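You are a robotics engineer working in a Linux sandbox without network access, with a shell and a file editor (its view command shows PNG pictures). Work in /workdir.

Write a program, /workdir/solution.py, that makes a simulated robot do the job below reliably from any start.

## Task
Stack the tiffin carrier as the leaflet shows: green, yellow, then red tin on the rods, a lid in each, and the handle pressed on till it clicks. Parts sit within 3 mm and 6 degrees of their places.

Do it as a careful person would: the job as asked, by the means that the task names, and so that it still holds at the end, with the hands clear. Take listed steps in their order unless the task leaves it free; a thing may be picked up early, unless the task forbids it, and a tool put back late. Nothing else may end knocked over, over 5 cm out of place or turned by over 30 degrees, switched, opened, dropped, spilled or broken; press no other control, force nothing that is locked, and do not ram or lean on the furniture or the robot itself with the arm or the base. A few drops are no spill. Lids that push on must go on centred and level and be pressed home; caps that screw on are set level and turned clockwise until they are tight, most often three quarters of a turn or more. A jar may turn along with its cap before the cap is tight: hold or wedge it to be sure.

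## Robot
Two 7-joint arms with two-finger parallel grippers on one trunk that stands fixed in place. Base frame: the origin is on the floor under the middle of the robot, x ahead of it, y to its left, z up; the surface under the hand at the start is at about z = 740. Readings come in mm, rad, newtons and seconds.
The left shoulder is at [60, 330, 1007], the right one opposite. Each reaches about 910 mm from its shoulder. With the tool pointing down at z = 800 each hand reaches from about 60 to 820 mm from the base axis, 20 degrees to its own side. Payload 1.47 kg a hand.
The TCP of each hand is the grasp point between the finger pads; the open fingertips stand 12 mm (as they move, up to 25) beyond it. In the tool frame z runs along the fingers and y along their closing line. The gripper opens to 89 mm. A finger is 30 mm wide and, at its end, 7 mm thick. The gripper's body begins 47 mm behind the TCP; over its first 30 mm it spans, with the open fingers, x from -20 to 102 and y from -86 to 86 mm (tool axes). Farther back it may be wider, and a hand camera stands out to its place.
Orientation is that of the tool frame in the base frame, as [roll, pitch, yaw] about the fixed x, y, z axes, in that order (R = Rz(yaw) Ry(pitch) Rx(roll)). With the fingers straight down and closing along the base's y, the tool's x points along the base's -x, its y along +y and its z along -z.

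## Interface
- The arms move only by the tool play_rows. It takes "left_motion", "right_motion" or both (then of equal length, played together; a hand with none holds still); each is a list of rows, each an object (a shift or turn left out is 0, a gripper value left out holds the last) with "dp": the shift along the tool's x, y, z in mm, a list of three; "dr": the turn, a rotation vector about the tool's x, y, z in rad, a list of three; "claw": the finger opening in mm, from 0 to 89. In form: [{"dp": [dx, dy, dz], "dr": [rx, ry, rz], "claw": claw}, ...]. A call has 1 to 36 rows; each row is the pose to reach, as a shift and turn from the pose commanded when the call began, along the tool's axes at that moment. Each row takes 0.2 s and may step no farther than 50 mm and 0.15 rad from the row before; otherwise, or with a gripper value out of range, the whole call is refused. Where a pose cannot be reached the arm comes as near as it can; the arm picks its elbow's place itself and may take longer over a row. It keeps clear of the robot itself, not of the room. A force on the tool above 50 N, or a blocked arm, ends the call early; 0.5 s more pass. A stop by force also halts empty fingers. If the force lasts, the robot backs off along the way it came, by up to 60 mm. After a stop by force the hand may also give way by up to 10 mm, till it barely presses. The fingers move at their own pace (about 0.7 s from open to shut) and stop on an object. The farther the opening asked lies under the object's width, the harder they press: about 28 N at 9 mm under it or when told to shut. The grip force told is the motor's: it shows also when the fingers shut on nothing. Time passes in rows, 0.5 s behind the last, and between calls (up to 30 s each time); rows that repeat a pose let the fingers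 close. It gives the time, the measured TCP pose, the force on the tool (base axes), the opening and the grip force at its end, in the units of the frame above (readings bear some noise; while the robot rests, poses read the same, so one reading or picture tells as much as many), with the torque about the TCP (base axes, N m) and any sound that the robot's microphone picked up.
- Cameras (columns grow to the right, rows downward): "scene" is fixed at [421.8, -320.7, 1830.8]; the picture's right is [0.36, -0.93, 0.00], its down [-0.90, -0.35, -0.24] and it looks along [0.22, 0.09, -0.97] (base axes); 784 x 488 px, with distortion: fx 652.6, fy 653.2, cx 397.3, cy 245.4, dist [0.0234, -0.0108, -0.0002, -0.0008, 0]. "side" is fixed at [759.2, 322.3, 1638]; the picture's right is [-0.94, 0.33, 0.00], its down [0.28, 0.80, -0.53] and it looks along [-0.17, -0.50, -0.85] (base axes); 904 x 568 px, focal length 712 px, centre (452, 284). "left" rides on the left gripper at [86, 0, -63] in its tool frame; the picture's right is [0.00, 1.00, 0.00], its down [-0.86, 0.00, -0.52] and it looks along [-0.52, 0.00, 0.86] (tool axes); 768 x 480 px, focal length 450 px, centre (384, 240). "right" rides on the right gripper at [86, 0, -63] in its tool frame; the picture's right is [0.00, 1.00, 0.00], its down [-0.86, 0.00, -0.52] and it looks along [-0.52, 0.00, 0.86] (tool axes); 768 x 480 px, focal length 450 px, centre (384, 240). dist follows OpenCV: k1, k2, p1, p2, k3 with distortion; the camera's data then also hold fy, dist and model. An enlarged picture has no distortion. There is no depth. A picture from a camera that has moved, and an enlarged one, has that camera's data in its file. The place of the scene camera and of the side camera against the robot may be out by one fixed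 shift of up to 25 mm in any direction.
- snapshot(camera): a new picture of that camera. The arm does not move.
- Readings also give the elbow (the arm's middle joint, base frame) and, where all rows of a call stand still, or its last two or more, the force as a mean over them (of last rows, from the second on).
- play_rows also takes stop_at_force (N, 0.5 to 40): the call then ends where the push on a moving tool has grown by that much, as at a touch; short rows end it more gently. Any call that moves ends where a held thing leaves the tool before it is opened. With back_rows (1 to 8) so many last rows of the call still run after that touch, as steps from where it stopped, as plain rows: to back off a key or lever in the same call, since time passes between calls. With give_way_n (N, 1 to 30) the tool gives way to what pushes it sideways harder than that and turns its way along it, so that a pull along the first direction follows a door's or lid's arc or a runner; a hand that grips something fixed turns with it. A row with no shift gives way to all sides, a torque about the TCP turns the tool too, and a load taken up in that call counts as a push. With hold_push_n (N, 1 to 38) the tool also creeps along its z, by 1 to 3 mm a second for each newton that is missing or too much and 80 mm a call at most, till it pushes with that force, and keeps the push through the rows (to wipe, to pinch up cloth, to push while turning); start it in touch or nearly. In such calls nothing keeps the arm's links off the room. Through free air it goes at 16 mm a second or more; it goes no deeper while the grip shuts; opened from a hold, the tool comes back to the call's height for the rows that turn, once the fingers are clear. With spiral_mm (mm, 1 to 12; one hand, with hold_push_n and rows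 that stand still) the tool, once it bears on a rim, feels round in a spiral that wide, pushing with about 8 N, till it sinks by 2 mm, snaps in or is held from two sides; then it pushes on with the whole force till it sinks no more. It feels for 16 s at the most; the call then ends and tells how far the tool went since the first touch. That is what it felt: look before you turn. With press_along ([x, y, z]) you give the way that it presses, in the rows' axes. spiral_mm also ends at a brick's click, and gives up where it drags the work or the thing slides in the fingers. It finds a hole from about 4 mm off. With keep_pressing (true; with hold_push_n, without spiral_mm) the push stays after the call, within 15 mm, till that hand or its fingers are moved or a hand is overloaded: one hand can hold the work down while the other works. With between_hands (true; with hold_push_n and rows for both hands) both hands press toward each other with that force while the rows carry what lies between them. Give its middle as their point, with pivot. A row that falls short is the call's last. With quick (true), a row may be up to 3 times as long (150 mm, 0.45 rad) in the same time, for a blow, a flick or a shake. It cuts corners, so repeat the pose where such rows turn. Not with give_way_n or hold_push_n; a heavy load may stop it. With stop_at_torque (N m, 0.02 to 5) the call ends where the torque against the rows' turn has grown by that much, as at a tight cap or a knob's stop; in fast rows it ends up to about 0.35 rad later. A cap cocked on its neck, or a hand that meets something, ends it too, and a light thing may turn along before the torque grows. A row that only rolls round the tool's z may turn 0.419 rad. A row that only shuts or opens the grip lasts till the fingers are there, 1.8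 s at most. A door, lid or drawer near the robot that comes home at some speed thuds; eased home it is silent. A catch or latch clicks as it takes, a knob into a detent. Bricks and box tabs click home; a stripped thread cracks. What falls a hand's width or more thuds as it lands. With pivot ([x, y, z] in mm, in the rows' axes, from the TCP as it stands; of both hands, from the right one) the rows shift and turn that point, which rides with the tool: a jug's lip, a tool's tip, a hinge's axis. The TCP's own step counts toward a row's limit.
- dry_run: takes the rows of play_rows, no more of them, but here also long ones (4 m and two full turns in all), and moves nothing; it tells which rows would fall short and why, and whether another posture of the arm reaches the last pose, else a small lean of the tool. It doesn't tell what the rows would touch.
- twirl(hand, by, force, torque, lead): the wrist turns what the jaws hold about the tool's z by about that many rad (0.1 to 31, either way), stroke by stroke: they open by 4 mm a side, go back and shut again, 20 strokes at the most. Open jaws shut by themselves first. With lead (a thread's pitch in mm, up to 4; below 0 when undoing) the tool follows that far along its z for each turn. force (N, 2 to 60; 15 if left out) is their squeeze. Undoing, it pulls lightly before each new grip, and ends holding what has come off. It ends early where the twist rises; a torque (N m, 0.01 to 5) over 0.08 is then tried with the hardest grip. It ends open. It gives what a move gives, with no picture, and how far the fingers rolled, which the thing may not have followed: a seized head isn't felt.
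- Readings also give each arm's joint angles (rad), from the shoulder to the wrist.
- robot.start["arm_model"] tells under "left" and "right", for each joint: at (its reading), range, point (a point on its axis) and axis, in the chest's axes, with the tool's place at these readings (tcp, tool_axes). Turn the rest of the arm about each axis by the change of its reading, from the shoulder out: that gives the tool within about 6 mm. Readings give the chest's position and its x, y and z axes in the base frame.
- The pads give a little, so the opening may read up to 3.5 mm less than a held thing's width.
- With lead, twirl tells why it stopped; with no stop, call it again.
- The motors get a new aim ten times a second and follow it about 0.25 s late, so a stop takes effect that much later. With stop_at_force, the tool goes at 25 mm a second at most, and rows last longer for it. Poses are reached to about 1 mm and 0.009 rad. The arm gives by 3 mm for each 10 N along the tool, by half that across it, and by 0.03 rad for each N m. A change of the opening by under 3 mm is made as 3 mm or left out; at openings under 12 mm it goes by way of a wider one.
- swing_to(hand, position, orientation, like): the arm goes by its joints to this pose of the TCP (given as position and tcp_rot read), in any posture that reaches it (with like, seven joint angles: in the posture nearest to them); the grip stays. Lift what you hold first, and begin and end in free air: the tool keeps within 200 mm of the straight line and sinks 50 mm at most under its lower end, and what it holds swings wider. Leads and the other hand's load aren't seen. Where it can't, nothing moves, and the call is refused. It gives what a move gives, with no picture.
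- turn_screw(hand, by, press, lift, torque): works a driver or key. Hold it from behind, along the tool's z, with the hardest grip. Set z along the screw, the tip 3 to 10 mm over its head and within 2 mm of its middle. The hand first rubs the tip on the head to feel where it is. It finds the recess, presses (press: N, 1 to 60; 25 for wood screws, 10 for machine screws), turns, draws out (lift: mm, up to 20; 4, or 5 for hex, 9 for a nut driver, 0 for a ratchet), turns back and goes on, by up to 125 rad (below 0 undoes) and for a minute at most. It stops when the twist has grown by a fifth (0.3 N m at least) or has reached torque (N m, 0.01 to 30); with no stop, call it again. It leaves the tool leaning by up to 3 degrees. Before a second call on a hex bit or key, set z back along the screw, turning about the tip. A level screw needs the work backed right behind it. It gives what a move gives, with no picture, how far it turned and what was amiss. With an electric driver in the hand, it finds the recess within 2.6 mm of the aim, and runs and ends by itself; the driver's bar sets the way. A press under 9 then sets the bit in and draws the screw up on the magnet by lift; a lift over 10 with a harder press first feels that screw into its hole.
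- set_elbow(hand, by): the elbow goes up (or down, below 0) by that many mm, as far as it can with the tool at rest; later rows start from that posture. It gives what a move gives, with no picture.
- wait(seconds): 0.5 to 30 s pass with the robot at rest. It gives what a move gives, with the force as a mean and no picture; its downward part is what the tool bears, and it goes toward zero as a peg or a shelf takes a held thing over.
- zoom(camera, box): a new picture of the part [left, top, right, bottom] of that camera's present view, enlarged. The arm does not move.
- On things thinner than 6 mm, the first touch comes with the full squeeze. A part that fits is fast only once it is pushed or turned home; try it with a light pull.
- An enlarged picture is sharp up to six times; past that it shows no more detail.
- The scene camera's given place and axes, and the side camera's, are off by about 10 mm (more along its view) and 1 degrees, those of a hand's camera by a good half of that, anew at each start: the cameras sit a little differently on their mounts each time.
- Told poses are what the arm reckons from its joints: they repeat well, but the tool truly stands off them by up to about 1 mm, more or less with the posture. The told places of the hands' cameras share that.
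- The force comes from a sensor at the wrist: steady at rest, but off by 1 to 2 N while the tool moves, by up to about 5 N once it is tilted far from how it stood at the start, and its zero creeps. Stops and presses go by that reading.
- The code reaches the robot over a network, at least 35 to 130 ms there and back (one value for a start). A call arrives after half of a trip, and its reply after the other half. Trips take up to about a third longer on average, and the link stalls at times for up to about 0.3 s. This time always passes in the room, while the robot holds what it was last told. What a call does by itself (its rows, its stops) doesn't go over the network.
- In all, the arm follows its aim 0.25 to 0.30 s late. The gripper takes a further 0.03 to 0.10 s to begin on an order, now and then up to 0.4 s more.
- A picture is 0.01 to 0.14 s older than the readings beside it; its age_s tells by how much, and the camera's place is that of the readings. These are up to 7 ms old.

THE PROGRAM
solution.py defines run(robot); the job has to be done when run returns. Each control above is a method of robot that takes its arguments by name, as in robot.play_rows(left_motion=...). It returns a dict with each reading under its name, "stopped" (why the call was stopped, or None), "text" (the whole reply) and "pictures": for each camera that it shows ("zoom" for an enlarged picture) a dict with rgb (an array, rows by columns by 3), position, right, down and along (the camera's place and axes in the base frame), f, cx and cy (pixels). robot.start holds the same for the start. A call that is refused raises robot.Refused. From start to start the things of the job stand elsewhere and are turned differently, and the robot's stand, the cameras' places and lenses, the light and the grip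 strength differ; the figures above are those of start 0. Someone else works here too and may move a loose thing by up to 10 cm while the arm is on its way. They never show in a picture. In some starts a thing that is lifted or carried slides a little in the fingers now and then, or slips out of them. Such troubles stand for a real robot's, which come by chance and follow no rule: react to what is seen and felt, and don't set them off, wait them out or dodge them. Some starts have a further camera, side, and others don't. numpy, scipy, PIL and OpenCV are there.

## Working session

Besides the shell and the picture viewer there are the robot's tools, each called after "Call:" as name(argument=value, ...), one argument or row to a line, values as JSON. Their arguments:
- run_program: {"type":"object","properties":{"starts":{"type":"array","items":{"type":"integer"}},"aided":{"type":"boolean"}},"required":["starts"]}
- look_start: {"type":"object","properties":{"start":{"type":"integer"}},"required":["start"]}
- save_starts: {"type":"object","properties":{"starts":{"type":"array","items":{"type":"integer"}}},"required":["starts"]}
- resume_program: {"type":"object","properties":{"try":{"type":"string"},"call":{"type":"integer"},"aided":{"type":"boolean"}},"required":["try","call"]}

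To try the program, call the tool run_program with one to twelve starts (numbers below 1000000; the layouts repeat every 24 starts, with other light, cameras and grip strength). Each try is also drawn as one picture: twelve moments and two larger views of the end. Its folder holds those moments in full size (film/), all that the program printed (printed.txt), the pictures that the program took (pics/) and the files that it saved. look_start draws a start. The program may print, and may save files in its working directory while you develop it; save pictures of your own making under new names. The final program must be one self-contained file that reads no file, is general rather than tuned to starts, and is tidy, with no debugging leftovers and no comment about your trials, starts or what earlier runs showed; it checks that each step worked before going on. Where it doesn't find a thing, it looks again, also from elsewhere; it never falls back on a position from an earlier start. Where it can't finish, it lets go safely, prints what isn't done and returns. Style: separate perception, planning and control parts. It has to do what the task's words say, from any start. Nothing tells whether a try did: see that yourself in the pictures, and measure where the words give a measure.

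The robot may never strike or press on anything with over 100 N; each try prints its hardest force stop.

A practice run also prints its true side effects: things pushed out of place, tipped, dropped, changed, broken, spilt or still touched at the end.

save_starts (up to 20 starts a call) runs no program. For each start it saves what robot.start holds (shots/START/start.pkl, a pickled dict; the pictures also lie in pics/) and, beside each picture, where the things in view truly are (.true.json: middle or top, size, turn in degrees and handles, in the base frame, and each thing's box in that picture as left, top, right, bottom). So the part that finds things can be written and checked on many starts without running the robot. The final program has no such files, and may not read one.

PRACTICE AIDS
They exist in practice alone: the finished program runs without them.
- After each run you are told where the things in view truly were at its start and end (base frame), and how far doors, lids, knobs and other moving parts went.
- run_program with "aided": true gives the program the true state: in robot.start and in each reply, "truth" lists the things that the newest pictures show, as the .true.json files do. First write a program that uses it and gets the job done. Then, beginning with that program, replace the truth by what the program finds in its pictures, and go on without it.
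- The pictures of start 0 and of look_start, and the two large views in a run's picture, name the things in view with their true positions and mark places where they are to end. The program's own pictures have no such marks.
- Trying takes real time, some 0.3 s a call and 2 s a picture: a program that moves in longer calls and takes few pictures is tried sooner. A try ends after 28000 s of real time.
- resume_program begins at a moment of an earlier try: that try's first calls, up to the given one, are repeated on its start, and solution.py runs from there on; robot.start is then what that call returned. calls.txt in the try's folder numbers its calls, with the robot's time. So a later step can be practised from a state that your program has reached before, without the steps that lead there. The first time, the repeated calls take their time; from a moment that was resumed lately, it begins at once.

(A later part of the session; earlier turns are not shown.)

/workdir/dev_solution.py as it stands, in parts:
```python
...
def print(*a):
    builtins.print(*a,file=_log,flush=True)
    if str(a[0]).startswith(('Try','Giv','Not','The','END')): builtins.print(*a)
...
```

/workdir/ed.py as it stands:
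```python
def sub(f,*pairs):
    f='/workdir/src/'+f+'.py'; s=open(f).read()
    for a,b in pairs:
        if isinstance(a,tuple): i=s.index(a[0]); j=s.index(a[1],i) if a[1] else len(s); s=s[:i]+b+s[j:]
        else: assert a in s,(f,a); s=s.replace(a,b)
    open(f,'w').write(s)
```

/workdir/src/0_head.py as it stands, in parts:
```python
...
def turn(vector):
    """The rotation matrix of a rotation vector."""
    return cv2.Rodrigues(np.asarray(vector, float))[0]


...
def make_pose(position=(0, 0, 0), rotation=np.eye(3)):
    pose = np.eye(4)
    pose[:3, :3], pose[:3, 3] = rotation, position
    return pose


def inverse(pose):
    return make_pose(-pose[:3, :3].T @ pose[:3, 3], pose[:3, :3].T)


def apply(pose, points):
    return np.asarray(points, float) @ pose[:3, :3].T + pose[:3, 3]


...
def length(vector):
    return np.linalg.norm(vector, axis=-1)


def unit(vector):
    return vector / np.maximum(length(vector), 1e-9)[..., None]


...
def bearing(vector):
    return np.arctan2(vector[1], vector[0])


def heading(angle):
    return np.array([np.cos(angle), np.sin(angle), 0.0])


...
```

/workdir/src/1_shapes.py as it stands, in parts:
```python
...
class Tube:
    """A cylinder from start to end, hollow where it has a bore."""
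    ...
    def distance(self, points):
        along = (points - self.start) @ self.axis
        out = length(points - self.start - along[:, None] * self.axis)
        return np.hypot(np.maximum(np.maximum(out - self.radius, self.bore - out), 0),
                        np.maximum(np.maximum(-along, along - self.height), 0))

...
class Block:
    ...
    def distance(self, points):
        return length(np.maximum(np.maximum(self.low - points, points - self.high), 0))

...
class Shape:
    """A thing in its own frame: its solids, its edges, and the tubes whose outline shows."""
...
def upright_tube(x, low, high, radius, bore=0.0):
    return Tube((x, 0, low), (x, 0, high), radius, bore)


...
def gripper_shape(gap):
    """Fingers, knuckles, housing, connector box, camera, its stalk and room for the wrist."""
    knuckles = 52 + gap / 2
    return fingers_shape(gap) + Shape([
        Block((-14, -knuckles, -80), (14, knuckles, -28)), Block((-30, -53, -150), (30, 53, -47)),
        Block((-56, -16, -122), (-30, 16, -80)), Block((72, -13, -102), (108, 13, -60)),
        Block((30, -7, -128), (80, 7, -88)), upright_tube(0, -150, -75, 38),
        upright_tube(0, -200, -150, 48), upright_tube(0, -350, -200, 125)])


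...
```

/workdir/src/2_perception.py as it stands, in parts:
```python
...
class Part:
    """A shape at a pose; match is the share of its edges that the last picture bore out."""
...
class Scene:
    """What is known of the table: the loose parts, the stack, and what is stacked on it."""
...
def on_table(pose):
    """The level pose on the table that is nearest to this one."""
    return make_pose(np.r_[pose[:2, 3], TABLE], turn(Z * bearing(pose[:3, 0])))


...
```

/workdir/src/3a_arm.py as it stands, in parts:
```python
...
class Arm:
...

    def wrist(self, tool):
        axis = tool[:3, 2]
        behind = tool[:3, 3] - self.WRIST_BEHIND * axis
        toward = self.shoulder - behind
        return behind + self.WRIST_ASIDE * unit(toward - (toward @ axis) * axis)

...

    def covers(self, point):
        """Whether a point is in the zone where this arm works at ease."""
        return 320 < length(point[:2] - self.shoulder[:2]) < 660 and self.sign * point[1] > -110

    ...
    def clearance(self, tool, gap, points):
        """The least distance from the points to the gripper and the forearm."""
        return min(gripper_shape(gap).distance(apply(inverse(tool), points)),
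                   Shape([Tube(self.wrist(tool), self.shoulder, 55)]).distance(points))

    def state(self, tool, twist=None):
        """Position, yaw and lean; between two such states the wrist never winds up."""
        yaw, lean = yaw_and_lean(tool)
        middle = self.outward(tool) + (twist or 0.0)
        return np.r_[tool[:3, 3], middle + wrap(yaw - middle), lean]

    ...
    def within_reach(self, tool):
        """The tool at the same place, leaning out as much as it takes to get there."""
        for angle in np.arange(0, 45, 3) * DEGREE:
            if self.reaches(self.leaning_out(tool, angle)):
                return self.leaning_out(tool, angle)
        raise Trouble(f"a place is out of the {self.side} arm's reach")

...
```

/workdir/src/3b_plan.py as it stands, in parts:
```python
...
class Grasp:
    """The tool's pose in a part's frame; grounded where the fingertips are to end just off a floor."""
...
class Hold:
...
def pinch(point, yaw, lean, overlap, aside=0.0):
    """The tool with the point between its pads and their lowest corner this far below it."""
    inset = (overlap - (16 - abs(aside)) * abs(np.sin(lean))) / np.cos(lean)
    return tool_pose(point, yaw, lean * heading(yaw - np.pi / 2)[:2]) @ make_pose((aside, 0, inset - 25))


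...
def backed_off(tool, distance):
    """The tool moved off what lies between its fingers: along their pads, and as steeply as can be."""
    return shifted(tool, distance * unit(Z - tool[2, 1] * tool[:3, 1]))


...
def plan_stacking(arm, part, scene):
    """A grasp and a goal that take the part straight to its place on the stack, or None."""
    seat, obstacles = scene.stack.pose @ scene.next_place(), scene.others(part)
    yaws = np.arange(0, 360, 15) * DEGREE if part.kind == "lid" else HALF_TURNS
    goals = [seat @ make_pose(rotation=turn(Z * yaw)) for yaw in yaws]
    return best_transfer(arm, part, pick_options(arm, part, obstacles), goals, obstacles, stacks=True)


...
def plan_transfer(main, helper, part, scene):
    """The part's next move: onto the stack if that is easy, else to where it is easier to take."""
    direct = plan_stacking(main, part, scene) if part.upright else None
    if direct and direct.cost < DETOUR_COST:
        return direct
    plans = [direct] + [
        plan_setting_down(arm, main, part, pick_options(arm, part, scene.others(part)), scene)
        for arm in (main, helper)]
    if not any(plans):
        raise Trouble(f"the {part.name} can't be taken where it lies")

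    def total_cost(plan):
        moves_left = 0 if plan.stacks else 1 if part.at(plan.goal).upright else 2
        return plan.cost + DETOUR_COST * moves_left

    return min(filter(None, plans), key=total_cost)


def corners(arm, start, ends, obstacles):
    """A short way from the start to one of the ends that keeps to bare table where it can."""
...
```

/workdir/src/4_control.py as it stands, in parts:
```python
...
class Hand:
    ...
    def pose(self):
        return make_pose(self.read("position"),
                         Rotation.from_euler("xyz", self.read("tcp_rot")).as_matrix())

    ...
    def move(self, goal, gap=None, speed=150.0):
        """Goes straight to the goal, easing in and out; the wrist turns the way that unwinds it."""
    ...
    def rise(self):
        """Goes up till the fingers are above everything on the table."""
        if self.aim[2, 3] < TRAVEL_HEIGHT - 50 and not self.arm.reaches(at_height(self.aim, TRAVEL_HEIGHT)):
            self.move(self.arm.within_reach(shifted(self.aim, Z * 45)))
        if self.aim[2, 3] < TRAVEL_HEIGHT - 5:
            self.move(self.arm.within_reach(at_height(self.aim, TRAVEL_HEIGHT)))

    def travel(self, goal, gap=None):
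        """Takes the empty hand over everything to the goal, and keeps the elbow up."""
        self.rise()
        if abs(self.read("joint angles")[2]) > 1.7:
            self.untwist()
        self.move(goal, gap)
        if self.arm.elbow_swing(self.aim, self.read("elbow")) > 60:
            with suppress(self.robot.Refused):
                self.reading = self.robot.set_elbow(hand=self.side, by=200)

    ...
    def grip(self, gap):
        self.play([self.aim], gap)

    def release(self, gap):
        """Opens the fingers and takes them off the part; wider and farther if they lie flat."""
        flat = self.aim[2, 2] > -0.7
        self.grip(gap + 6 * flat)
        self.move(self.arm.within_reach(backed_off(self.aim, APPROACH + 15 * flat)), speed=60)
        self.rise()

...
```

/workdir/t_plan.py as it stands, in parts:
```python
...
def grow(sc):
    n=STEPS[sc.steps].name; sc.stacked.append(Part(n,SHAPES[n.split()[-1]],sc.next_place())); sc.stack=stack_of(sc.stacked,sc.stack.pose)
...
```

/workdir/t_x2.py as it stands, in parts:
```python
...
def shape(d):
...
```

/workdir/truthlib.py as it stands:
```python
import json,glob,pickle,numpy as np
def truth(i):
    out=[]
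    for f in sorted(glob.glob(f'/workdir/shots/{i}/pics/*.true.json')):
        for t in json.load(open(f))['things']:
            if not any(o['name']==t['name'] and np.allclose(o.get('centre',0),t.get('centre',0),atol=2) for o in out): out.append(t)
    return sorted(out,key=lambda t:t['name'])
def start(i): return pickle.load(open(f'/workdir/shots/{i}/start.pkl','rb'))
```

View /workdir/pics/m.png

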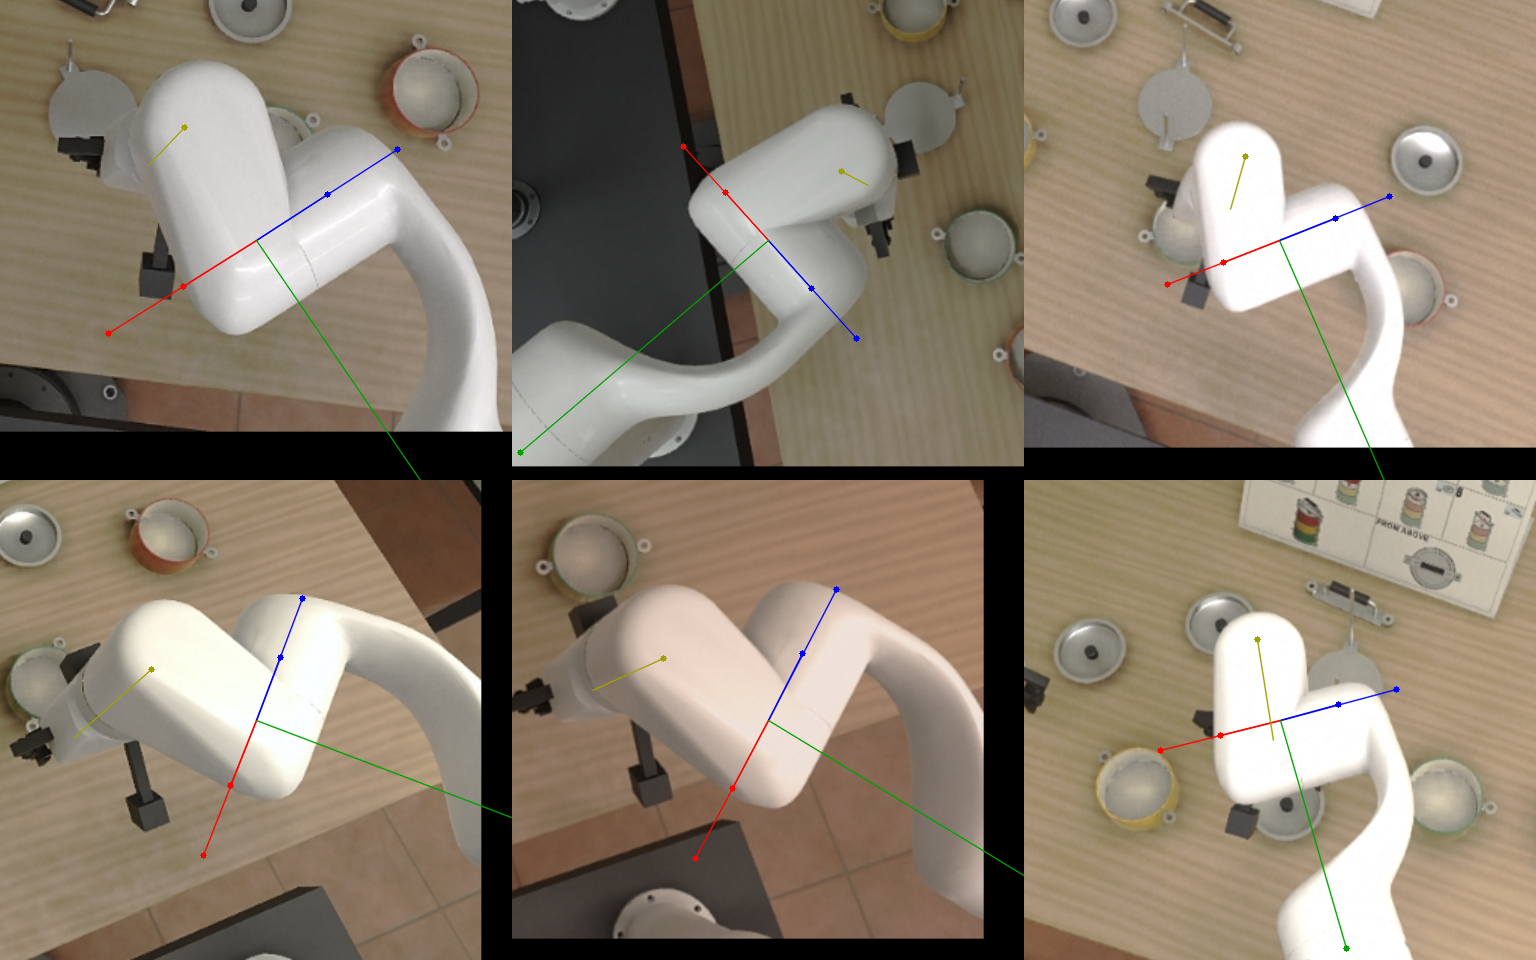

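```bash
cd /workdir && cat > e1.py <<'EOF'
from ed import sub
sub('1_shapes',('''upright_tube(0, -200, -150, 48), upright_tube(0, -350, -200, 125)])''','''upright_tube(0, -295, -150, 48)])'''),
('camera, its stalk and room for the wrist','camera, its stalk and the last link'))
sub('3a_arm',(('    def wrist(self, tool):','    def covers'),'''    def wrist(self, tool, origin):
        """The middle of the wrist's cross joint, for a forearm that comes from this origin."""
        axis = tool[:3, 2]
        behind = tool[:3, 3] - self.WRIST_BEHIND * axis
        toward = origin - behind
        return behind + self.WRIST_ASIDE * unit(toward - (toward @ axis) * axis)

    def reaches(self, tool):
        return length(self.wrist(tool, self.shoulder) - self.shoulder) < self.REACH

'''),
(('''        """The least distance from the points to the gripper and''','    def state('),'''        """The least distance from the points to gripper, wrist and forearm, be it low or steep."""
        links = []
        for origin in (self.shoulder, self.shoulder + 500 * Z):
            wrist = self.wrist(tool, origin)
            right = unit(np.cross(origin - wrist, tool[:3, 2]))
            links += [Tube(wrist - 55 * right, wrist + 105 * right, 52),
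                      Tube(wrist + 70 * right, origin, 45)]
        return min(gripper_shape(gap).distance(apply(inverse(tool), points)),
                   Shape(links).distance(points))

'''))
sub('3b_plan',(('    def total_cost(plan):','    return min(filter'),'''    def total_cost(plan):
        if plan.stacks:
            return plan.cost
        last = plan_stacking(main, part.at(on_table(plan.goal)), scene)
        detours = 1 if part.at(plan.goal).upright else 2
        return plan.cost + DETOUR_COST * detours + (last.cost if last else np.inf)

'''))
sub('4_control',(('''        """Opens the fingers and takes them off''','''        self.rise()

    def press'''),'''        """Opens the fingers, wider if they lie flat, and takes them off the part."""
        self.grip(gap + 6 * (self.aim[2, 2] > -0.7))
        self.move(self.arm.within_reach(backed_off(self.aim, APPROACH)), speed=60)
'''))
EOF
python e1.py && time python t_plan.py | sed 's/0.0\/0//g'
```

```text
0 r True g l y l0.5/1 r2.3/2 l1.0/1 h>R h 3s
1 r True g0.0/1 l y0.0/1 l r0.0/1 l>L l h0.6/1 4s
2 r True g l y l>L l r0.0/1 l2.4/2 h>R0.0/1 h[95] 5s
3 r True g l1.0/4 y l3.1/4* r l>L l1.0/1 h>L4.2/5* h1.1/2 8s
4 r True g l y l0.5/1 r l>L l FAIL handle[ 788. -153.  754.] 4s
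5 r True g l1.0/4 y l1.7/3 r l>L l h0.5/1 5s
6 r True g l y l1.0/1* r l>L l h>R0.0/1 h 6s
7 r True g0.0/1 l y0.0/1 l>L l r l>L1.7/2 l h>L2.4/3* h>R0.0/1 h 8s
8 r True g l y l1.7/3 r l>L l h>R2.7/4* h>R2.4/2 h 5s
9 r True g0.0/1 l y l1.7/3 r l>L l h>R2.4/3 h[95] 5s
10 r True g l y l>L* l r l>L l h>R3.7/4* h 6s
11 r True g l y l1.0/1 r l>L l h>R1.0/2 h 4s
12 r True g[95] l y0.0/1 l>L l r[95] l1.7/2 h>R0.0/1* h[95] 5s
13 r True g l y l1.7/3 r l>L l h>R h 6s
14 r True g l y l>L1.7/2* l r l>L l h>R1.0/1* h>R3.7/4 h 7s
15 r True g l y l>L l r l>L l h>R0.5/1[95, 62]* h 7s
16 r True g l y l>L l r l>L0.5/1 l h 5s
17 r True g l y l>L l r[95] l>L l h>R3.7/4* h[95] 7s
18 r True g l y l1.0/1 r l>L3.1/3* l h>R3.7/5 h 4s
19 r True g l y0.0/1 l1.7/3 r l>L0.5/1 l h1.6/3[127, 62]* 4s
20 r True g l y l>L l r l>L[62, 95]* l h>R0.5/1 h 7s
21 r True g[95] l0.5/1 y>L y0.0/1 l1.7/3[127] r[95] l>L l h>R h 7s
22 r True g l y l>L0.5/1 l r[95] l>L l h>R h 7s
23 r True g0.0/1 l y l0.5/1 r l>L0.5/1 l h>R2.3/4* h[95] 5s
real	1m10.505s
user	2m13.819s
sys	0m0.817s
```

```bash
cd /workdir && cat > e1.py <<'EOF'
from ed import sub
sub('3b_plan',(('    for roll, flip, lean in itertools.product(np.unique','MM_AND_DEGREES ='),'''    rolls, leans = np.unique([rolls, -rolls]), np.unique([LEANS, -LEANS])
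    for x, roll, flip, lean in itertools.product((0, 20, -20), rolls, HALF_TURNS, leans):
        lying = abs(roll) > 1
        grip = make_pose((x, 0, GRIP_HEIGHT), turn(X * roll))
        yield Grasp(grip @ pinch(0 * Z, flip, lean, GRIP_RADIUS - 1.5 if lying else 16),
                    5 * abs(lean) + 4 * abs(abs(roll) - lying * np.pi / 2) + abs(x) / 20, lying)


'''))
EOF
python e1.py && time python t_plan.py | sed 's/0.0\/0//g; s/ r True.* l[^ ]* \(h\|FAIL\)/ \1/'
cat > t_rand.py <<'EOF'
from t_plan import *
def job(seed):
    rng=np.random.default_rng(seed); sc=Scene()
    f=np.array([rng.uniform(516,711),rng.uniform(-190,0),740]); sc.stack=Part('frame',SHAPES['frame'],make_pose(f,turn(Z*rng.uniform(0,6.3))))
    for _ in range(6): grow(sc)
    while 1:
        h=f+rng.uniform(115,190)*heading(rng.uniform(-.7,.7)); roll=rng.choice([0,96,96,96])*DEGREE
        p=Part('handle',SHAPES['handle'],make_pose(h+Z*(10 if roll else 24),turn(Z*rng.uniform(0,6.3))@turn(X*roll))@make_pose(-Z*24))
        if h[0]<840 and sc.stack.shape.distance(apply(inverse(sc.stack.pose),p.points))>32: break
    arms=Arm('right'),Arm('left'); out=[f'{seed} {f[:2].round()} {bearing(sc.stack.pose[:3,0])/DEGREE:.0f} {h[:2].round()} {bearing(p.pose[:3,0])/DEGREE:.0f} {"lying" if roll else "up"}']
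    for n in range(5):
        sc.loose=[p]
        try: plan=plan_transfer(*arms,p,sc)
        except Trouble: return ' '.join(out)+' FAIL'
        out.append(f'{plan.arm.side[0]}{plan.grasp.cost:.1f}/{plan.cost:.0f}')
        if plan.stacks: return ' '.join(out)
        p=p.at(on_table(plan.goal) if plan.goal[2,2]>.7 else plan.goal)
    return ' '.join(out)+' FAIL loop'
if __name__=='__main__':
    R=Pool(2).map(job,range(60)); print('\n'.join(r for r in R if 'FAIL' in r))
EOF
time python t_rand.py
```

```text
0 h>R h 6s
1 h0.6/1 5s
2 h>R0.0/1 h[95] 11s
3 h>L4.5/5[189, 95]* h1.1/2 13s
4 h2.6/5[95, 62]* 9s
5 h0.5/1 6s
6 h>R0.0/1 h 12s
7 h>R2.0/3[128, 62]* h[95] 12s
8 h>R3.0/3* h>R2.4/2 h 10s
9 h>R2.4/3 h[95] 8s
10 h>R3.7/4* h 11s
11 h>R1.0/2 h 8s
12 h>R0.0/1* h[95] 8s
13 h>R h 12s
14 h>R1.0/1* h>R3.7/4 h 15s
15 h>R0.5/1[95, 62]* h 14s
16 h 6s
17 h>R3.4/4* h[95] 12s
18 h>R4.7/5 h 7s
19 h1.6/3[127, 62]* 5s
20 h>R0.5/1 h 13s
21 h>R h 13s
22 h>R h 13s
23 h>R2.7/3* h[95] 7s
4 [700. -93.] -8 [833.   1.] 97 lying FAIL
10 [ 702. -151.] -61 [ 829. -148.] -111 up FAIL
50 [670. -32.] -162 [825. -53.] 96 lying FAIL
55 [678. -25.] 79 [811. -26.] -106 lying FAIL
real	2m2.492s
user	3m53.159s
sys	0m0.768s

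real	2m22.598s
user	4m42.404s
sys	0m0.106s
```

Call:
run_program(
  starts=[3,4,7,8,9,10,14,15,17,18,19,21],
  aided=true,
)

```text
start 3: the program ran to its end; ended at 660 s after 309 calls; force stops 0; side effects: none; picture: runs/018_start3/film.png
truly, at the start (base frame, mm): tiffin frame middle [711.0, -39.0, 827.0], turned -99.0 degrees; green tin middle [499.0, -120.0, 764.0], turned -35.0 degrees; tin lid middle [682.0, 325.0, 748.0], turned 40.0 degrees; yellow tin middle [521.0, 49.0, 764.0], turned 3.0 degrees; tin lid middle [767.0, -235.0, 748.0], turned 134.0 degrees; red tin middle [650.0, -391.0, 764.0], turned -14.0 degrees; tin lid middle [709.0, 131.0, 748.0], turned 27.0 degrees; tiffin handle middle [834.0, 10.0, 764.0], turned -111.0 degrees
truly, at the end (base frame, mm): tiffin frame middle [711.0, -37.0, 827.0], turned -97.0 degrees; green tin middle [711.0, -37.0, 769.0], turned 83.0 degrees; tin lid middle [710.0, -36.0, 836.0], turned 6.0 degrees; yellow tin middle [710.0, -37.0, 819.0], turned 83.0 degrees; tin lid middle [711.0, -37.0, 786.0], turned -179.0 degrees; red tin middle [710.0, -36.0, 869.0], turned 83.0 degrees; tin lid middle [709.0, -37.0, 886.0], turned 13.0 degrees; tiffin handle middle [711.0, -37.0, 920.0], turned 83.0 degrees
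Trying again, since the part left the fingers.
Trying again, since the lid has moved.
Trying again, since the part left the fingers.
Trying again, since the part left the fingers.
Trying again, since the part left the fingers.
The carrier is stacked and its handle has clicked.
END clock 659.8 looks 68 cpu 60

start 4: the program ran to its end; ended at 569 s after 288 calls; force stops 0; side effects: none; picture: runs/018_start4/film.png
truly, at the start (base frame, mm): tiffin frame middle [661.0, -184.0, 827.0], turned 8.0 degrees; green tin middle [530.0, -364.0, 764.0], turned -86.0 degrees; tin lid middle [599.0, 184.0, 748.0], turned -88.0 degrees; yellow tin middle [421.0, 34.0, 764.0], turned -115.0 degrees; tin lid middle [465.0, -162.0, 748.0], turned 74.0 degrees; red tin middle [540.0, -559.0, 764.0], turned -1.0 degrees; tin lid middle [697.0, 17.0, 748.0], turned 13.0 degrees; tiffin handle middle [788.0, -153.0, 764.0], turned -99.0 degrees
truly, at the end (base frame, mm): tiffin frame middle [663.0, -182.0, 827.0], turned 8.0 degrees; green tin middle [663.0, -182.0, 769.0], turned 9.0 degrees; tin lid middle [664.0, -181.0, 886.0], turned -110.0 degrees; yellow tin middle [663.0, -181.0, 819.0], turned -171.0 degrees; tin lid middle [664.0, -182.0, 786.0], turned 82.0 degrees; red tin middle [663.0, -181.0, 869.0], turned 8.0 degrees; tin lid middle [664.0, -181.0, 836.0], turned -9.0 degrees; tiffin handle middle [663.0, -182.0, 920.0], turned -172.0 degrees
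Trying again, since the part left the fingers.
Trying again, since the part left the fingers.
Trying again, since the part left the fingers.
Trying again, since the part left the fingers.
The carrier is stacked and its handle has clicked.
END clock 568.8 looks 64 cpu 56

start 7: the program ran to its end; ended at 544 s after 264 calls; force stops 0; side effects: none; picture: runs/018_start7/film.png
truly, at the start (base frame, mm): tiffin frame middle [614.0, -113.0, 827.0], turned -89.0 degrees; green tin middle [421.0, -201.0, 764.0], turned -61.0 degrees; tin lid middle [844.0, 270.0, 748.0], turned -20.0 degrees; yellow tin middle [557.0, 69.0, 764.0], turned -78.0 degrees; tin lid middle [717.0, -331.0, 748.0], turned -114.0 degrees; red tin middle [687.0, -546.0, 764.0], turned -72.0 degrees; tin lid middle [732.0, 126.0, 748.0], turned -89.0 degrees; tiffin handle middle [728.0, -83.0, 750.0], turned -100.0 degrees
truly, at the end (base frame, mm): tiffin frame middle [613.0, -113.0, 827.0], turned -89.0 degrees; green tin middle [613.0, -113.0, 769.0], turned 91.0 degrees; tin lid middle [613.0, -113.0, 886.0], turned -103.0 degrees; yellow tin middle [613.0, -112.0, 819.0], turned -89.0 degrees; tin lid middle [614.0, -113.0, 786.0], turned -73.0 degrees; red tin middle [613.0, -113.0, 869.0], turned 90.0 degrees; tin lid middle [614.0, -113.0, 836.0], turned -97.0 degrees; tiffin handle middle [613.0, -113.0, 920.0], turned -89.0 degrees
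Trying again, since the part left the fingers.
The carrier is stacked and its handle has clicked.
END clock 544.4 looks 55 cpu 47

start 8: the program ran to its end; ended at 843 s after 416 calls; force stops 0; side effects: tiffin handle was dropped, not set down; picture: runs/018_start8/film.png
truly, at the start (base frame, mm): tiffin frame middle [623.0, -68.0, 827.0], turned -173.0 degrees; green tin middle [447.0, -150.0, 764.0], turned -61.0 degrees; tin lid middle [682.0, 382.0, 748.0], turned -46.0 degrees; yellow tin middle [480.0, 155.0, 764.0], turned 114.0 degrees; tin lid middle [660.0, -445.0, 748.0], turned 33.0 degrees; red tin middle [467.0, -460.0, 764.0], turned 95.0 degrees; tin lid middle [707.0, 111.0, 748.0], turned -168.0 degrees; tiffin handle middle [765.0, -71.0, 750.0], turned 77.0 degrees
truly, at the end (base frame, mm): tiffin frame middle [623.0, -68.0, 827.0], turned -173.0 degrees; green tin middle [624.0, -68.0, 769.0], turned 7.0 degrees; tin lid middle [623.0, -67.0, 836.0], turned -110.0 degrees; yellow tin middle [623.0, -67.0, 819.0], turned 8.0 degrees; tin lid middle [623.0, -67.0, 886.0], turned 57.0 degrees; red tin middle [623.0, -67.0, 869.0], turned -173.0 degrees; tin lid middle [624.0, -67.0, 786.0], turned 125.0 degrees; tiffin handle middle [561.0, -111.0, 764.0], turned -33.0 degrees
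Trying again, since the part left the fingers.
Trying again, since the part left the fingers.
Trying again, since the part left the fingers.
Trying again, since the part left the fingers.
Trying again, since the part left the fingers.
Trying again, since no handle is to be found.
Trying again, since no handle is to be found.
Trying again, since no handle is to be found.
Not done: put on the handle, press the handle till it clicks.
END clock 843.3 looks 107 cpu 104

start 9: the program ran to its end; ended at 449 s after 225 calls; force stops 0; side effects: none; picture: runs/018_start9/film.png
truly, at the start (base frame, mm): tiffin frame middle [631.0, -105.0, 827.0], turned -89.0 degrees; green tin middle [432.0, -213.0, 764.0], turned -66.0 degrees; tin lid middle [630.0, 272.0, 748.0], turned -129.0 degrees; yellow tin middle [431.0, -34.0, 764.0], turned -177.0 degrees; tin lid middle [717.0, -267.0, 748.0], turned -62.0 degrees; red tin middle [758.0, -529.0, 764.0], turned 9.0 degrees; tin lid middle [718.0, 63.0, 748.0], turned 144.0 degrees; tiffin handle middle [611.0, -406.0, 750.0], turned 17.0 degrees
truly, at the end (base frame, mm): tiffin frame middle [632.0, -104.0, 827.0], turned -89.0 degrees; green tin middle [631.0, -105.0, 769.0], turned 91.0 degrees; tin lid middle [633.0, -104.0, 886.0], turned 146.0 degrees; yellow tin middle [633.0, -105.0, 819.0], turned -89.0 degrees; tin lid middle [631.0, -106.0, 786.0], turned -29.0 degrees; red tin middle [632.0, -104.0, 869.0], turned 92.0 degrees; tin lid middle [633.0, -104.0, 836.0], turned -170.0 degrees; tiffin handle middle [632.0, -104.0, 920.0], turned 91.0 degrees
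The carrier is stacked and its handle has clicked.
END clock 449.1 looks 47 cpu 34

start 10: the program ran to its end; ended at 501 s after 246 calls; force stops 0; side effects: none; picture: runs/018_start10/film.png
truly, at the start (base frame, mm): tiffin frame middle [563.0, -34.0, 827.0], turned 8.0 degrees; green tin middle [482.0, -240.0, 764.0], turned -9.0 degrees; tin lid middle [688.0, 342.0, 748.0], turned 73.0 degrees; yellow tin middle [482.0, 167.0, 764.0], turned 10.0 degrees; tin lid middle [764.0, -256.0, 748.0], turned -160.0 degrees; red tin middle [756.0, -478.0, 764.0], turned 22.0 degrees; tin lid middle [713.0, 162.0, 748.0], turned -70.0 degrees; tiffin handle middle [731.0, -77.0, 750.0], turned 37.0 degrees
truly, at the end (base frame, mm): tiffin frame middle [567.0, -35.0, 827.0], turned 8.0 degrees; green tin middle [566.0, -34.0, 769.0], turned 8.0 degrees; tin lid middle [569.0, -34.0, 886.0], turned 12.0 degrees; yellow tin middle [568.0, -36.0, 819.0], turned 8.0 degrees; tin lid middle [565.0, -34.0, 786.0], turned 176.0 degrees; red tin middle [568.0, -35.0, 869.0], turned 8.0 degrees; tin lid middle [568.0, -35.0, 836.0], turned -129.0 degrees; tiffin handle middle [567.0, -35.0, 920.0], turned 8.0 degrees
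Trying again, since the part left the fingers.
The carrier is stacked and its handle has clicked.
END clock 500.9 looks 52 cpu 45

start 14: the program ran to its end; ended at 519 s after 268 calls; force stops 0; side effects: none; picture: runs/018_start14/film.png
truly, at the start (base frame, mm): tiffin frame middle [577.0, -74.0, 827.0], turned -169.0 degrees; green tin middle [559.0, -266.0, 764.0], turned 161.0 degrees; tin lid middle [631.0, 312.0, 748.0], turned 160.0 degrees; yellow tin middle [627.0, 101.0, 764.0], turned -111.0 degrees; tin lid middle [745.0, -296.0, 748.0], turned -172.0 degrees; red tin middle [663.0, -463.0, 764.0], turned -123.0 degrees; tin lid middle [795.0, 79.0, 748.0], turned 48.0 degrees; tiffin handle middle [745.0, -91.0, 750.0], turned 91.0 degrees
truly, at the end (base frame, mm): tiffin frame middle [579.0, -74.0, 827.0], turned -169.0 degrees; green tin middle [579.0, -73.0, 769.0], turned -169.0 degrees; tin lid middle [580.0, -73.0, 886.0], turned 85.0 degrees; yellow tin middle [580.0, -73.0, 819.0], turned -169.0 degrees; tin lid middle [579.0, -73.0, 786.0], turned -161.0 degrees; red tin middle [580.0, -74.0, 869.0], turned -169.0 degrees; tin lid middle [581.0, -73.0, 836.0], turned 32.0 degrees; tiffin handle middle [579.0, -74.0, 920.0], turned 11.0 degrees
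The carrier is stacked and its handle has clicked.
END clock 518.9 looks 53 cpu 45

start 15: the program ran to its end; ended at 614 s after 304 calls; force stops 0; side effects: tiffin handle was dropped, not set down; picture: runs/018_start15/film.png
truly, at the start (base frame, mm): tiffin frame middle [525.0, -87.0, 827.0], turned 35.0 degrees; green tin middle [502.0, -301.0, 764.0], turned 131.0 degrees; tin lid middle [738.0, 333.0, 748.0], turned -103.0 degrees; yellow tin middle [568.0, 140.0, 764.0], turned 100.0 degrees; tin lid middle [687.0, -267.0, 748.0], turned -178.0 degrees; red tin middle [595.0, -489.0, 764.0], turned 16.0 degrees; tin lid middle [729.0, 127.0, 748.0], turned -70.0 degrees; tiffin handle middle [680.0, -54.0, 750.0], turned -111.0 degrees
truly, at the end (base frame, mm): tiffin frame middle [526.0, -87.0, 827.0], turned 35.0 degrees; green tin middle [527.0, -87.0, 769.0], turned -146.0 degrees; tin lid middle [527.0, -85.0, 886.0], turned 149.0 degrees; yellow tin middle [526.0, -86.0, 819.0], turned 35.0 degrees; tin lid middle [528.0, -86.0, 786.0], turned -173.0 degrees; red tin middle [526.0, -86.0, 869.0], turned 35.0 degrees; tin lid middle [527.0, -86.0, 836.0], turned -164.0 degrees; tiffin handle middle [526.0, -87.0, 920.0], turned -145.0 degrees
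The carrier is stacked and its handle has clicked.
END clock 614.0 looks 64 cpu 60

start 17: the program ran to its end; ended at 674 s after 319 calls; force stops 1, the hardest at 50 N; side effects: none; picture: runs/018_start17/film.png
truly, at the start (base frame, mm): tiffin frame middle [602.0, -48.0, 827.0], turned 78.0 degrees; green tin middle [406.0, -148.0, 764.0], turned -147.0 degrees; tin lid middle [709.0, 335.0, 748.0], turned 162.0 degrees; yellow tin middle [454.0, 175.0, 764.0], turned 0.0 degrees; tin lid middle [730.0, -253.0, 748.0], turned -127.0 degrees; red tin middle [559.0, -441.0, 764.0], turned -80.0 degrees; tin lid middle [663.0, 174.0, 748.0], turned 139.0 degrees; tiffin handle middle [746.0, -21.0, 750.0], turned 68.0 degrees
truly, at the end (base frame, mm): tiffin frame middle [482.0, 99.0, 827.0], turned 99.0 degrees; green tin middle [482.0, 100.0, 769.0], turned -82.0 degrees; tin lid middle [484.0, 101.0, 886.0], turned 117.0 degrees; yellow tin middle [482.0, 100.0, 819.0], turned 99.0 degrees; tin lid middle [482.0, 101.0, 786.0], turned -89.0 degrees; red tin middle [482.0, 100.0, 869.0], turned 99.0 degrees; tin lid middle [482.0, 99.0, 836.0], turned 89.0 degrees; tiffin handle middle [360.0, 212.0, 750.0], turned 179.0 degrees
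Trying again, since the part left the fingers.
Trying again, since the frame has moved.
Trying again, since the frame isn't to be seen.
Trying again, since the frame isn't to be seen.
Trying again, since the frame isn't to be seen.
Trying again, since the frame isn't to be seen.
Trying again, since the frame isn't to be seen.
Trying again, since the frame isn't to be seen.
Trying again, since the frame isn't to be seen.
Trying again, since the frame isn't to be seen.
Not done: put on the handle, press the handle till it clicks.
END clock 674.4 looks 82 cpu 60

start 18: the program ran to its end; ended at 487 s after 245 calls; force stops 0; side effects: none; picture: runs/018_start18/film.png
truly, at the start (base frame, mm): tiffin frame middle [534.0, -33.0, 827.0], turned -169.0 degrees; green tin middle [535.0, -234.0, 764.0], turned -42.0 degrees; tin lid middle [706.0, 38.0, 748.0], turned -39.0 degrees; yellow tin middle [422.0, 155.0, 764.0], turned -15.0 degrees; tin lid middle [760.0, -310.0, 748.0], turned 159.0 degrees; red tin middle [677.0, -502.0, 764.0], turned 39.0 degrees; tin lid middle [870.0, 130.0, 748.0], turned 18.0 degrees; tiffin handle middle [725.0, -155.0, 750.0], turned -3.0 degrees
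truly, at the end (base frame, mm): tiffin frame middle [534.0, -33.0, 827.0], turned -169.0 degrees; green tin middle [535.0, -33.0, 769.0], turned 11.0 degrees; tin lid middle [535.0, -32.0, 836.0], turned -43.0 degrees; yellow tin middle [535.0, -32.0, 819.0], turned 10.0 degrees; tin lid middle [536.0, -32.0, 786.0], turned -131.0 degrees; red tin middle [535.0, -32.0, 869.0], turned 11.0 degrees; tin lid middle [534.0, -31.0, 886.0], turned -53.0 degrees; tiffin handle middle [534.0, -33.0, 920.0], turned 11.0 degrees
Trying again, since the part left the fingers.
The carrier is stacked and its handle has clicked.
END clock 487.2 looks 51 cpu 42

start 19: the program ran to its end; ended at 424 s after 220 calls; force stops 0; side effects: none; picture: runs/018_start19/film.png
truly, at the start (base frame, mm): tiffin frame middle [640.0, -103.0, 827.0], turned 148.0 degrees; green tin middle [564.0, -297.0, 764.0], turned -45.0 degrees; tin lid middle [779.0, 262.0, 748.0], turned 128.0 degrees; yellow tin middle [380.0, 70.0, 764.0], turned 128.0 degrees; tin lid middle [757.0, -322.0, 748.0], turned 152.0 degrees; red tin middle [688.0, -530.0, 764.0], turned -76.0 degrees; tin lid middle [712.0, 71.0, 748.0], turned 57.0 degrees; tiffin handle middle [800.0, -110.0, 764.0], turned -92.0 degrees
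truly, at the end (base frame, mm): tiffin frame middle [640.0, -104.0, 827.0], turned 147.0 degrees; green tin middle [641.0, -105.0, 769.0], turned -33.0 degrees; tin lid middle [641.0, -105.0, 886.0], turned 77.0 degrees; yellow tin middle [641.0, -105.0, 819.0], turned -33.0 degrees; tin lid middle [641.0, -104.0, 786.0], turned 145.0 degrees; red tin middle [641.0, -105.0, 869.0], turned -34.0 degrees; tin lid middle [641.0, -105.0, 836.0], turned 9.0 degrees; tiffin handle middle [640.0, -104.0, 920.0], turned 147.0 degrees
Trying again, since the lid has moved.
The carrier is stacked and its handle has clicked.
END clock 423.7 looks 47 cpu 33

start 21: the program ran to its end; ended at 522 s after 258 calls; force stops 0; side effects: none; picture: runs/018_start21/film.png
truly, at the start (base frame, mm): tiffin frame middle [574.0, -1.0, 827.0], turned 79.0 degrees; green tin middle [488.0, -229.0, 764.0], turned -6.0 degrees; tin lid middle [694.0, 331.0, 748.0], turned 5.0 degrees; yellow tin middle [525.0, 202.0, 764.0], turned 144.0 degrees; tin lid middle [783.0, -269.0, 748.0], turned 84.0 degrees; red tin middle [616.0, -410.0, 764.0], turned -175.0 degrees; tin lid middle [730.0, 86.0, 748.0], turned 83.0 degrees; tiffin handle middle [742.0, -97.0, 750.0], turned -89.0 degrees
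truly, at the end (base frame, mm): tiffin frame middle [574.0, 0.0, 827.0], turned 79.0 degrees; green tin middle [576.0, 0.0, 769.0], turned 79.0 degrees; tin lid middle [575.0, 0.0, 886.0], turned -56.0 degrees; yellow tin middle [574.0, 1.0, 819.0], turned -101.0 degrees; tin lid middle [576.0, 0.0, 786.0], turned 132.0 degrees; red tin middle [574.0, 0.0, 869.0], turned -100.0 degrees; tin lid middle [575.0, 1.0, 836.0], turned 119.0 degrees; tiffin handle middle [574.0, 0.0, 920.0], turned -101.0 degrees
Trying again, since the part left the fingers.
The carrier is stacked and its handle has clicked.
END clock 522.4 looks 55 cpu 47
```

```bash
cd /workdir && cat > lg.sh <<'EOF'
#!/bin/bash
# lg.sh RUN PATTERN BEFORE AFTER [max matches]; X = extra lines to drop
grep -m ${5:-1} -B$3 -A$4 -E "$2" /workdir/runs/$1/log.txt | grep -vE "${X:-^$}" | sed 's/  */ /g; s/vs truth/T/; s/stopped in row [0-9]* ([a-z ]*)://; s/; the commanded pose is now the measured one//; s/, /,/g' | if [ -z "$Q" ]; then sed 's/ q \[[^]]*\]//'; else cat; fi | cut -c1-${W:-170}
EOF
X='measure_stack|look_at|park|pick.(move|travel)|rise' ./lg.sh 018_start15 "PICK step 6" 0 105; grep -h -E "leant|heard: [^st]" runs/018_*/log.txt | sed 's/  */ /g; s/ q \[[^]]*\]//' | cut -c1-170; grep -l leant runs/018_*/log.txt
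```

```text
PICK step 6 right handle [704. -62. 752.] cost 0.5
LOOK 043_pick 
 FIT pick handle 0.89 moved [-1.1 -0.7 0.5 0.2 -0.2 -0.1] T [ 0.5 -0. -0.3] yaw -0.3 tilt 96.3/96
 419.4 r pick.feel [664.7,-45.4,768.0] F [0.2,0.0,0.5] gap 23.7  TOUCH 
 421.6 r pick.grip [664.7,-45.2,769.2] F [-0.5,-0.6,0.6] gap 16.0 
 423.8 r set_down.carry.move [664.3,-45.7,898.3] F [0.1,-0.2,-0.9] gap 16.0 
 427.0 r set_down.carry.move [635.7,-237.3,906.4] F [-0.2,0.1,-0.8] gap 16.0 
 428.6 r set_down.carry.move [636.0,-236.7,838.5] F [-0.5,-0.2,-1.1] gap 16.0 
 430.5 r set_down.carry.move [600.2,-280.5,839.7] F [-0.2,-0.3,-0.9] gap 16.0 
 434.3 r set_down.move [606.7,-323.9,808.9] F [-2.4,-1.8,-3.4] gap 16.0 
 436.8 r set_down.feel [606.8,-323.7,789.4] F [-2.4,-1.8,-2.1] gap 16.0  TOUCH 
 437.8 r set_down.release.grip [606.8,-323.9,789.4] F [-2.3,-2.1,-2.7] gap 30.1 
 439.4 r set_down.release.move [607.1,-356.5,802.0] F [-2.3,-1.7,-3.6] gap 30.1 
LOOK 044_check_stack 
LOOK 045_locate 
LOOK 046_survey 
LOOK 047_survey 
LOOK 048_survey 
LOOK 049_survey 
LOOK 050_survey 
 SEEN handle 0.83 [ 447. -184. 751.] T [ 2. 0.2 -2.1] yaw -0.0 tilt 96.7/96
LOOK 051_locate 
 SEEN handle 0.77 [ 447. -184. 753.] T [1.7 0.1 0.1] yaw -0.1 tilt 96.6/96
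PICK step 6 right handle [ 447. -184. 753.] cost 0.5
LOOK 052_pick 
 FIT pick handle 0.88 moved [-2. -0.6 0.1 0.1 -0.2 0.4] T [-0.1 -0.5 0.1] yaw 0.3 tilt 96.6/96
 489.4 r pick.feel [450.2,-226.4,768.1] F [-0.7,0.2,0.0] gap 24.0  TOUCH 
 491.7 r pick.grip [450.0,-226.2,769.2] F [-0.5,0.4,-0.1] gap 16.0 
 493.4 r set_down.carry.move [449.9,-226.8,830.7] F [-0.6,0.2,-1.1] gap 16.0 
 495.2 r set_down.carry.move [389.5,-314.5,839.5] F [0.0,-0.2,-1.1] gap 16.0 
 499.0 r set_down.move [378.0,-271.3,808.5] F [1.7,-2.5,-1.7] gap 16.0 
 501.4 r set_down.feel [377.6,-271.6,789.8] F [1.6,-2.4,-0.7] gap 16.0  TOUCH 
 502.4 r set_down.release.grip [377.6,-271.6,789.8] F [1.5,-2.2,-0.9] gap 30.1 
 504.1 r set_down.release.move [371.9,-239.9,802.7] F [1.7,-2.6,-2.0] gap 30.1 
LOOK 053_check_stack 
LOOK 054_locate 
LOOK 055_survey 
 SEEN handle 0.75 [ 457. -292. 747.] T [ 1.6 -0.1 -5.4] yaw 0.2 tilt 94.8/96
 SEEN frame 0.61 [528. -88. 741.] T [ 2.3 -0.3 0.5] yaw -0.9 tilt 0.5/0
LOOK 056_locate 
 SEEN handle 0.77 [ 457. -293. 752.] T [ 1.3 -0.2 -0.4] yaw 0.0 tilt 96.4/96
PICK step 6 right handle [ 457. -293. 752.] cost 1.7
LOOK 057_pick 
 FIT pick handle 0.84 moved [-1.7 -0.2 0.7 0.1 -0.1 0.2] T [-0.3 -0.5 0.2] yaw 0.2 tilt 96.5/96
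 535.9 r pick.feel [442.5,-334.1,770.2] F [-0.7,0.4,2.1] gap 24.0  TOUCH 
 538.1 r pick.grip [442.5,-334.0,771.4] F [-0.7,0.3,0.7] gap 16.0 
 539.9 r set_down.carry.move [441.6,-333.6,832.2] F [-0.5,0.1,-0.6] gap 16.0 
 542.8 r set_down.carry.move [480.6,-358.4,857.0] F [0.1,-0.2,-0.8] gap 16.0 
 546.6 r set_down.move [462.3,-313.8,810.3] F [1.4,-2.8,-1.7] gap 16.0 
 549.1 r set_down.feel [462.1,-313.8,790.4] F [1.4,-2.6,-0.8] gap 16.0  TOUCH 
 550.1 r set_down.release.grip [462.2,-313.8,790.4] F [1.4,-2.6,-0.8] gap 30.1 
 551.7 r set_down.release.move [461.3,-280.9,802.9] F [1.4,-2.7,-1.5] gap 30.1 
LOOK 058_check_stack 
LOOK 059_locate 
 SEEN handle 0.89 [ 460. -300. 739.] T [ 0.6 -0.4 -0.9] yaw 0.3 tilt 0.3/0
PICK step 6 right handle [ 460. -300. 739.] cost 0.0
LOOK 060_pick 
```

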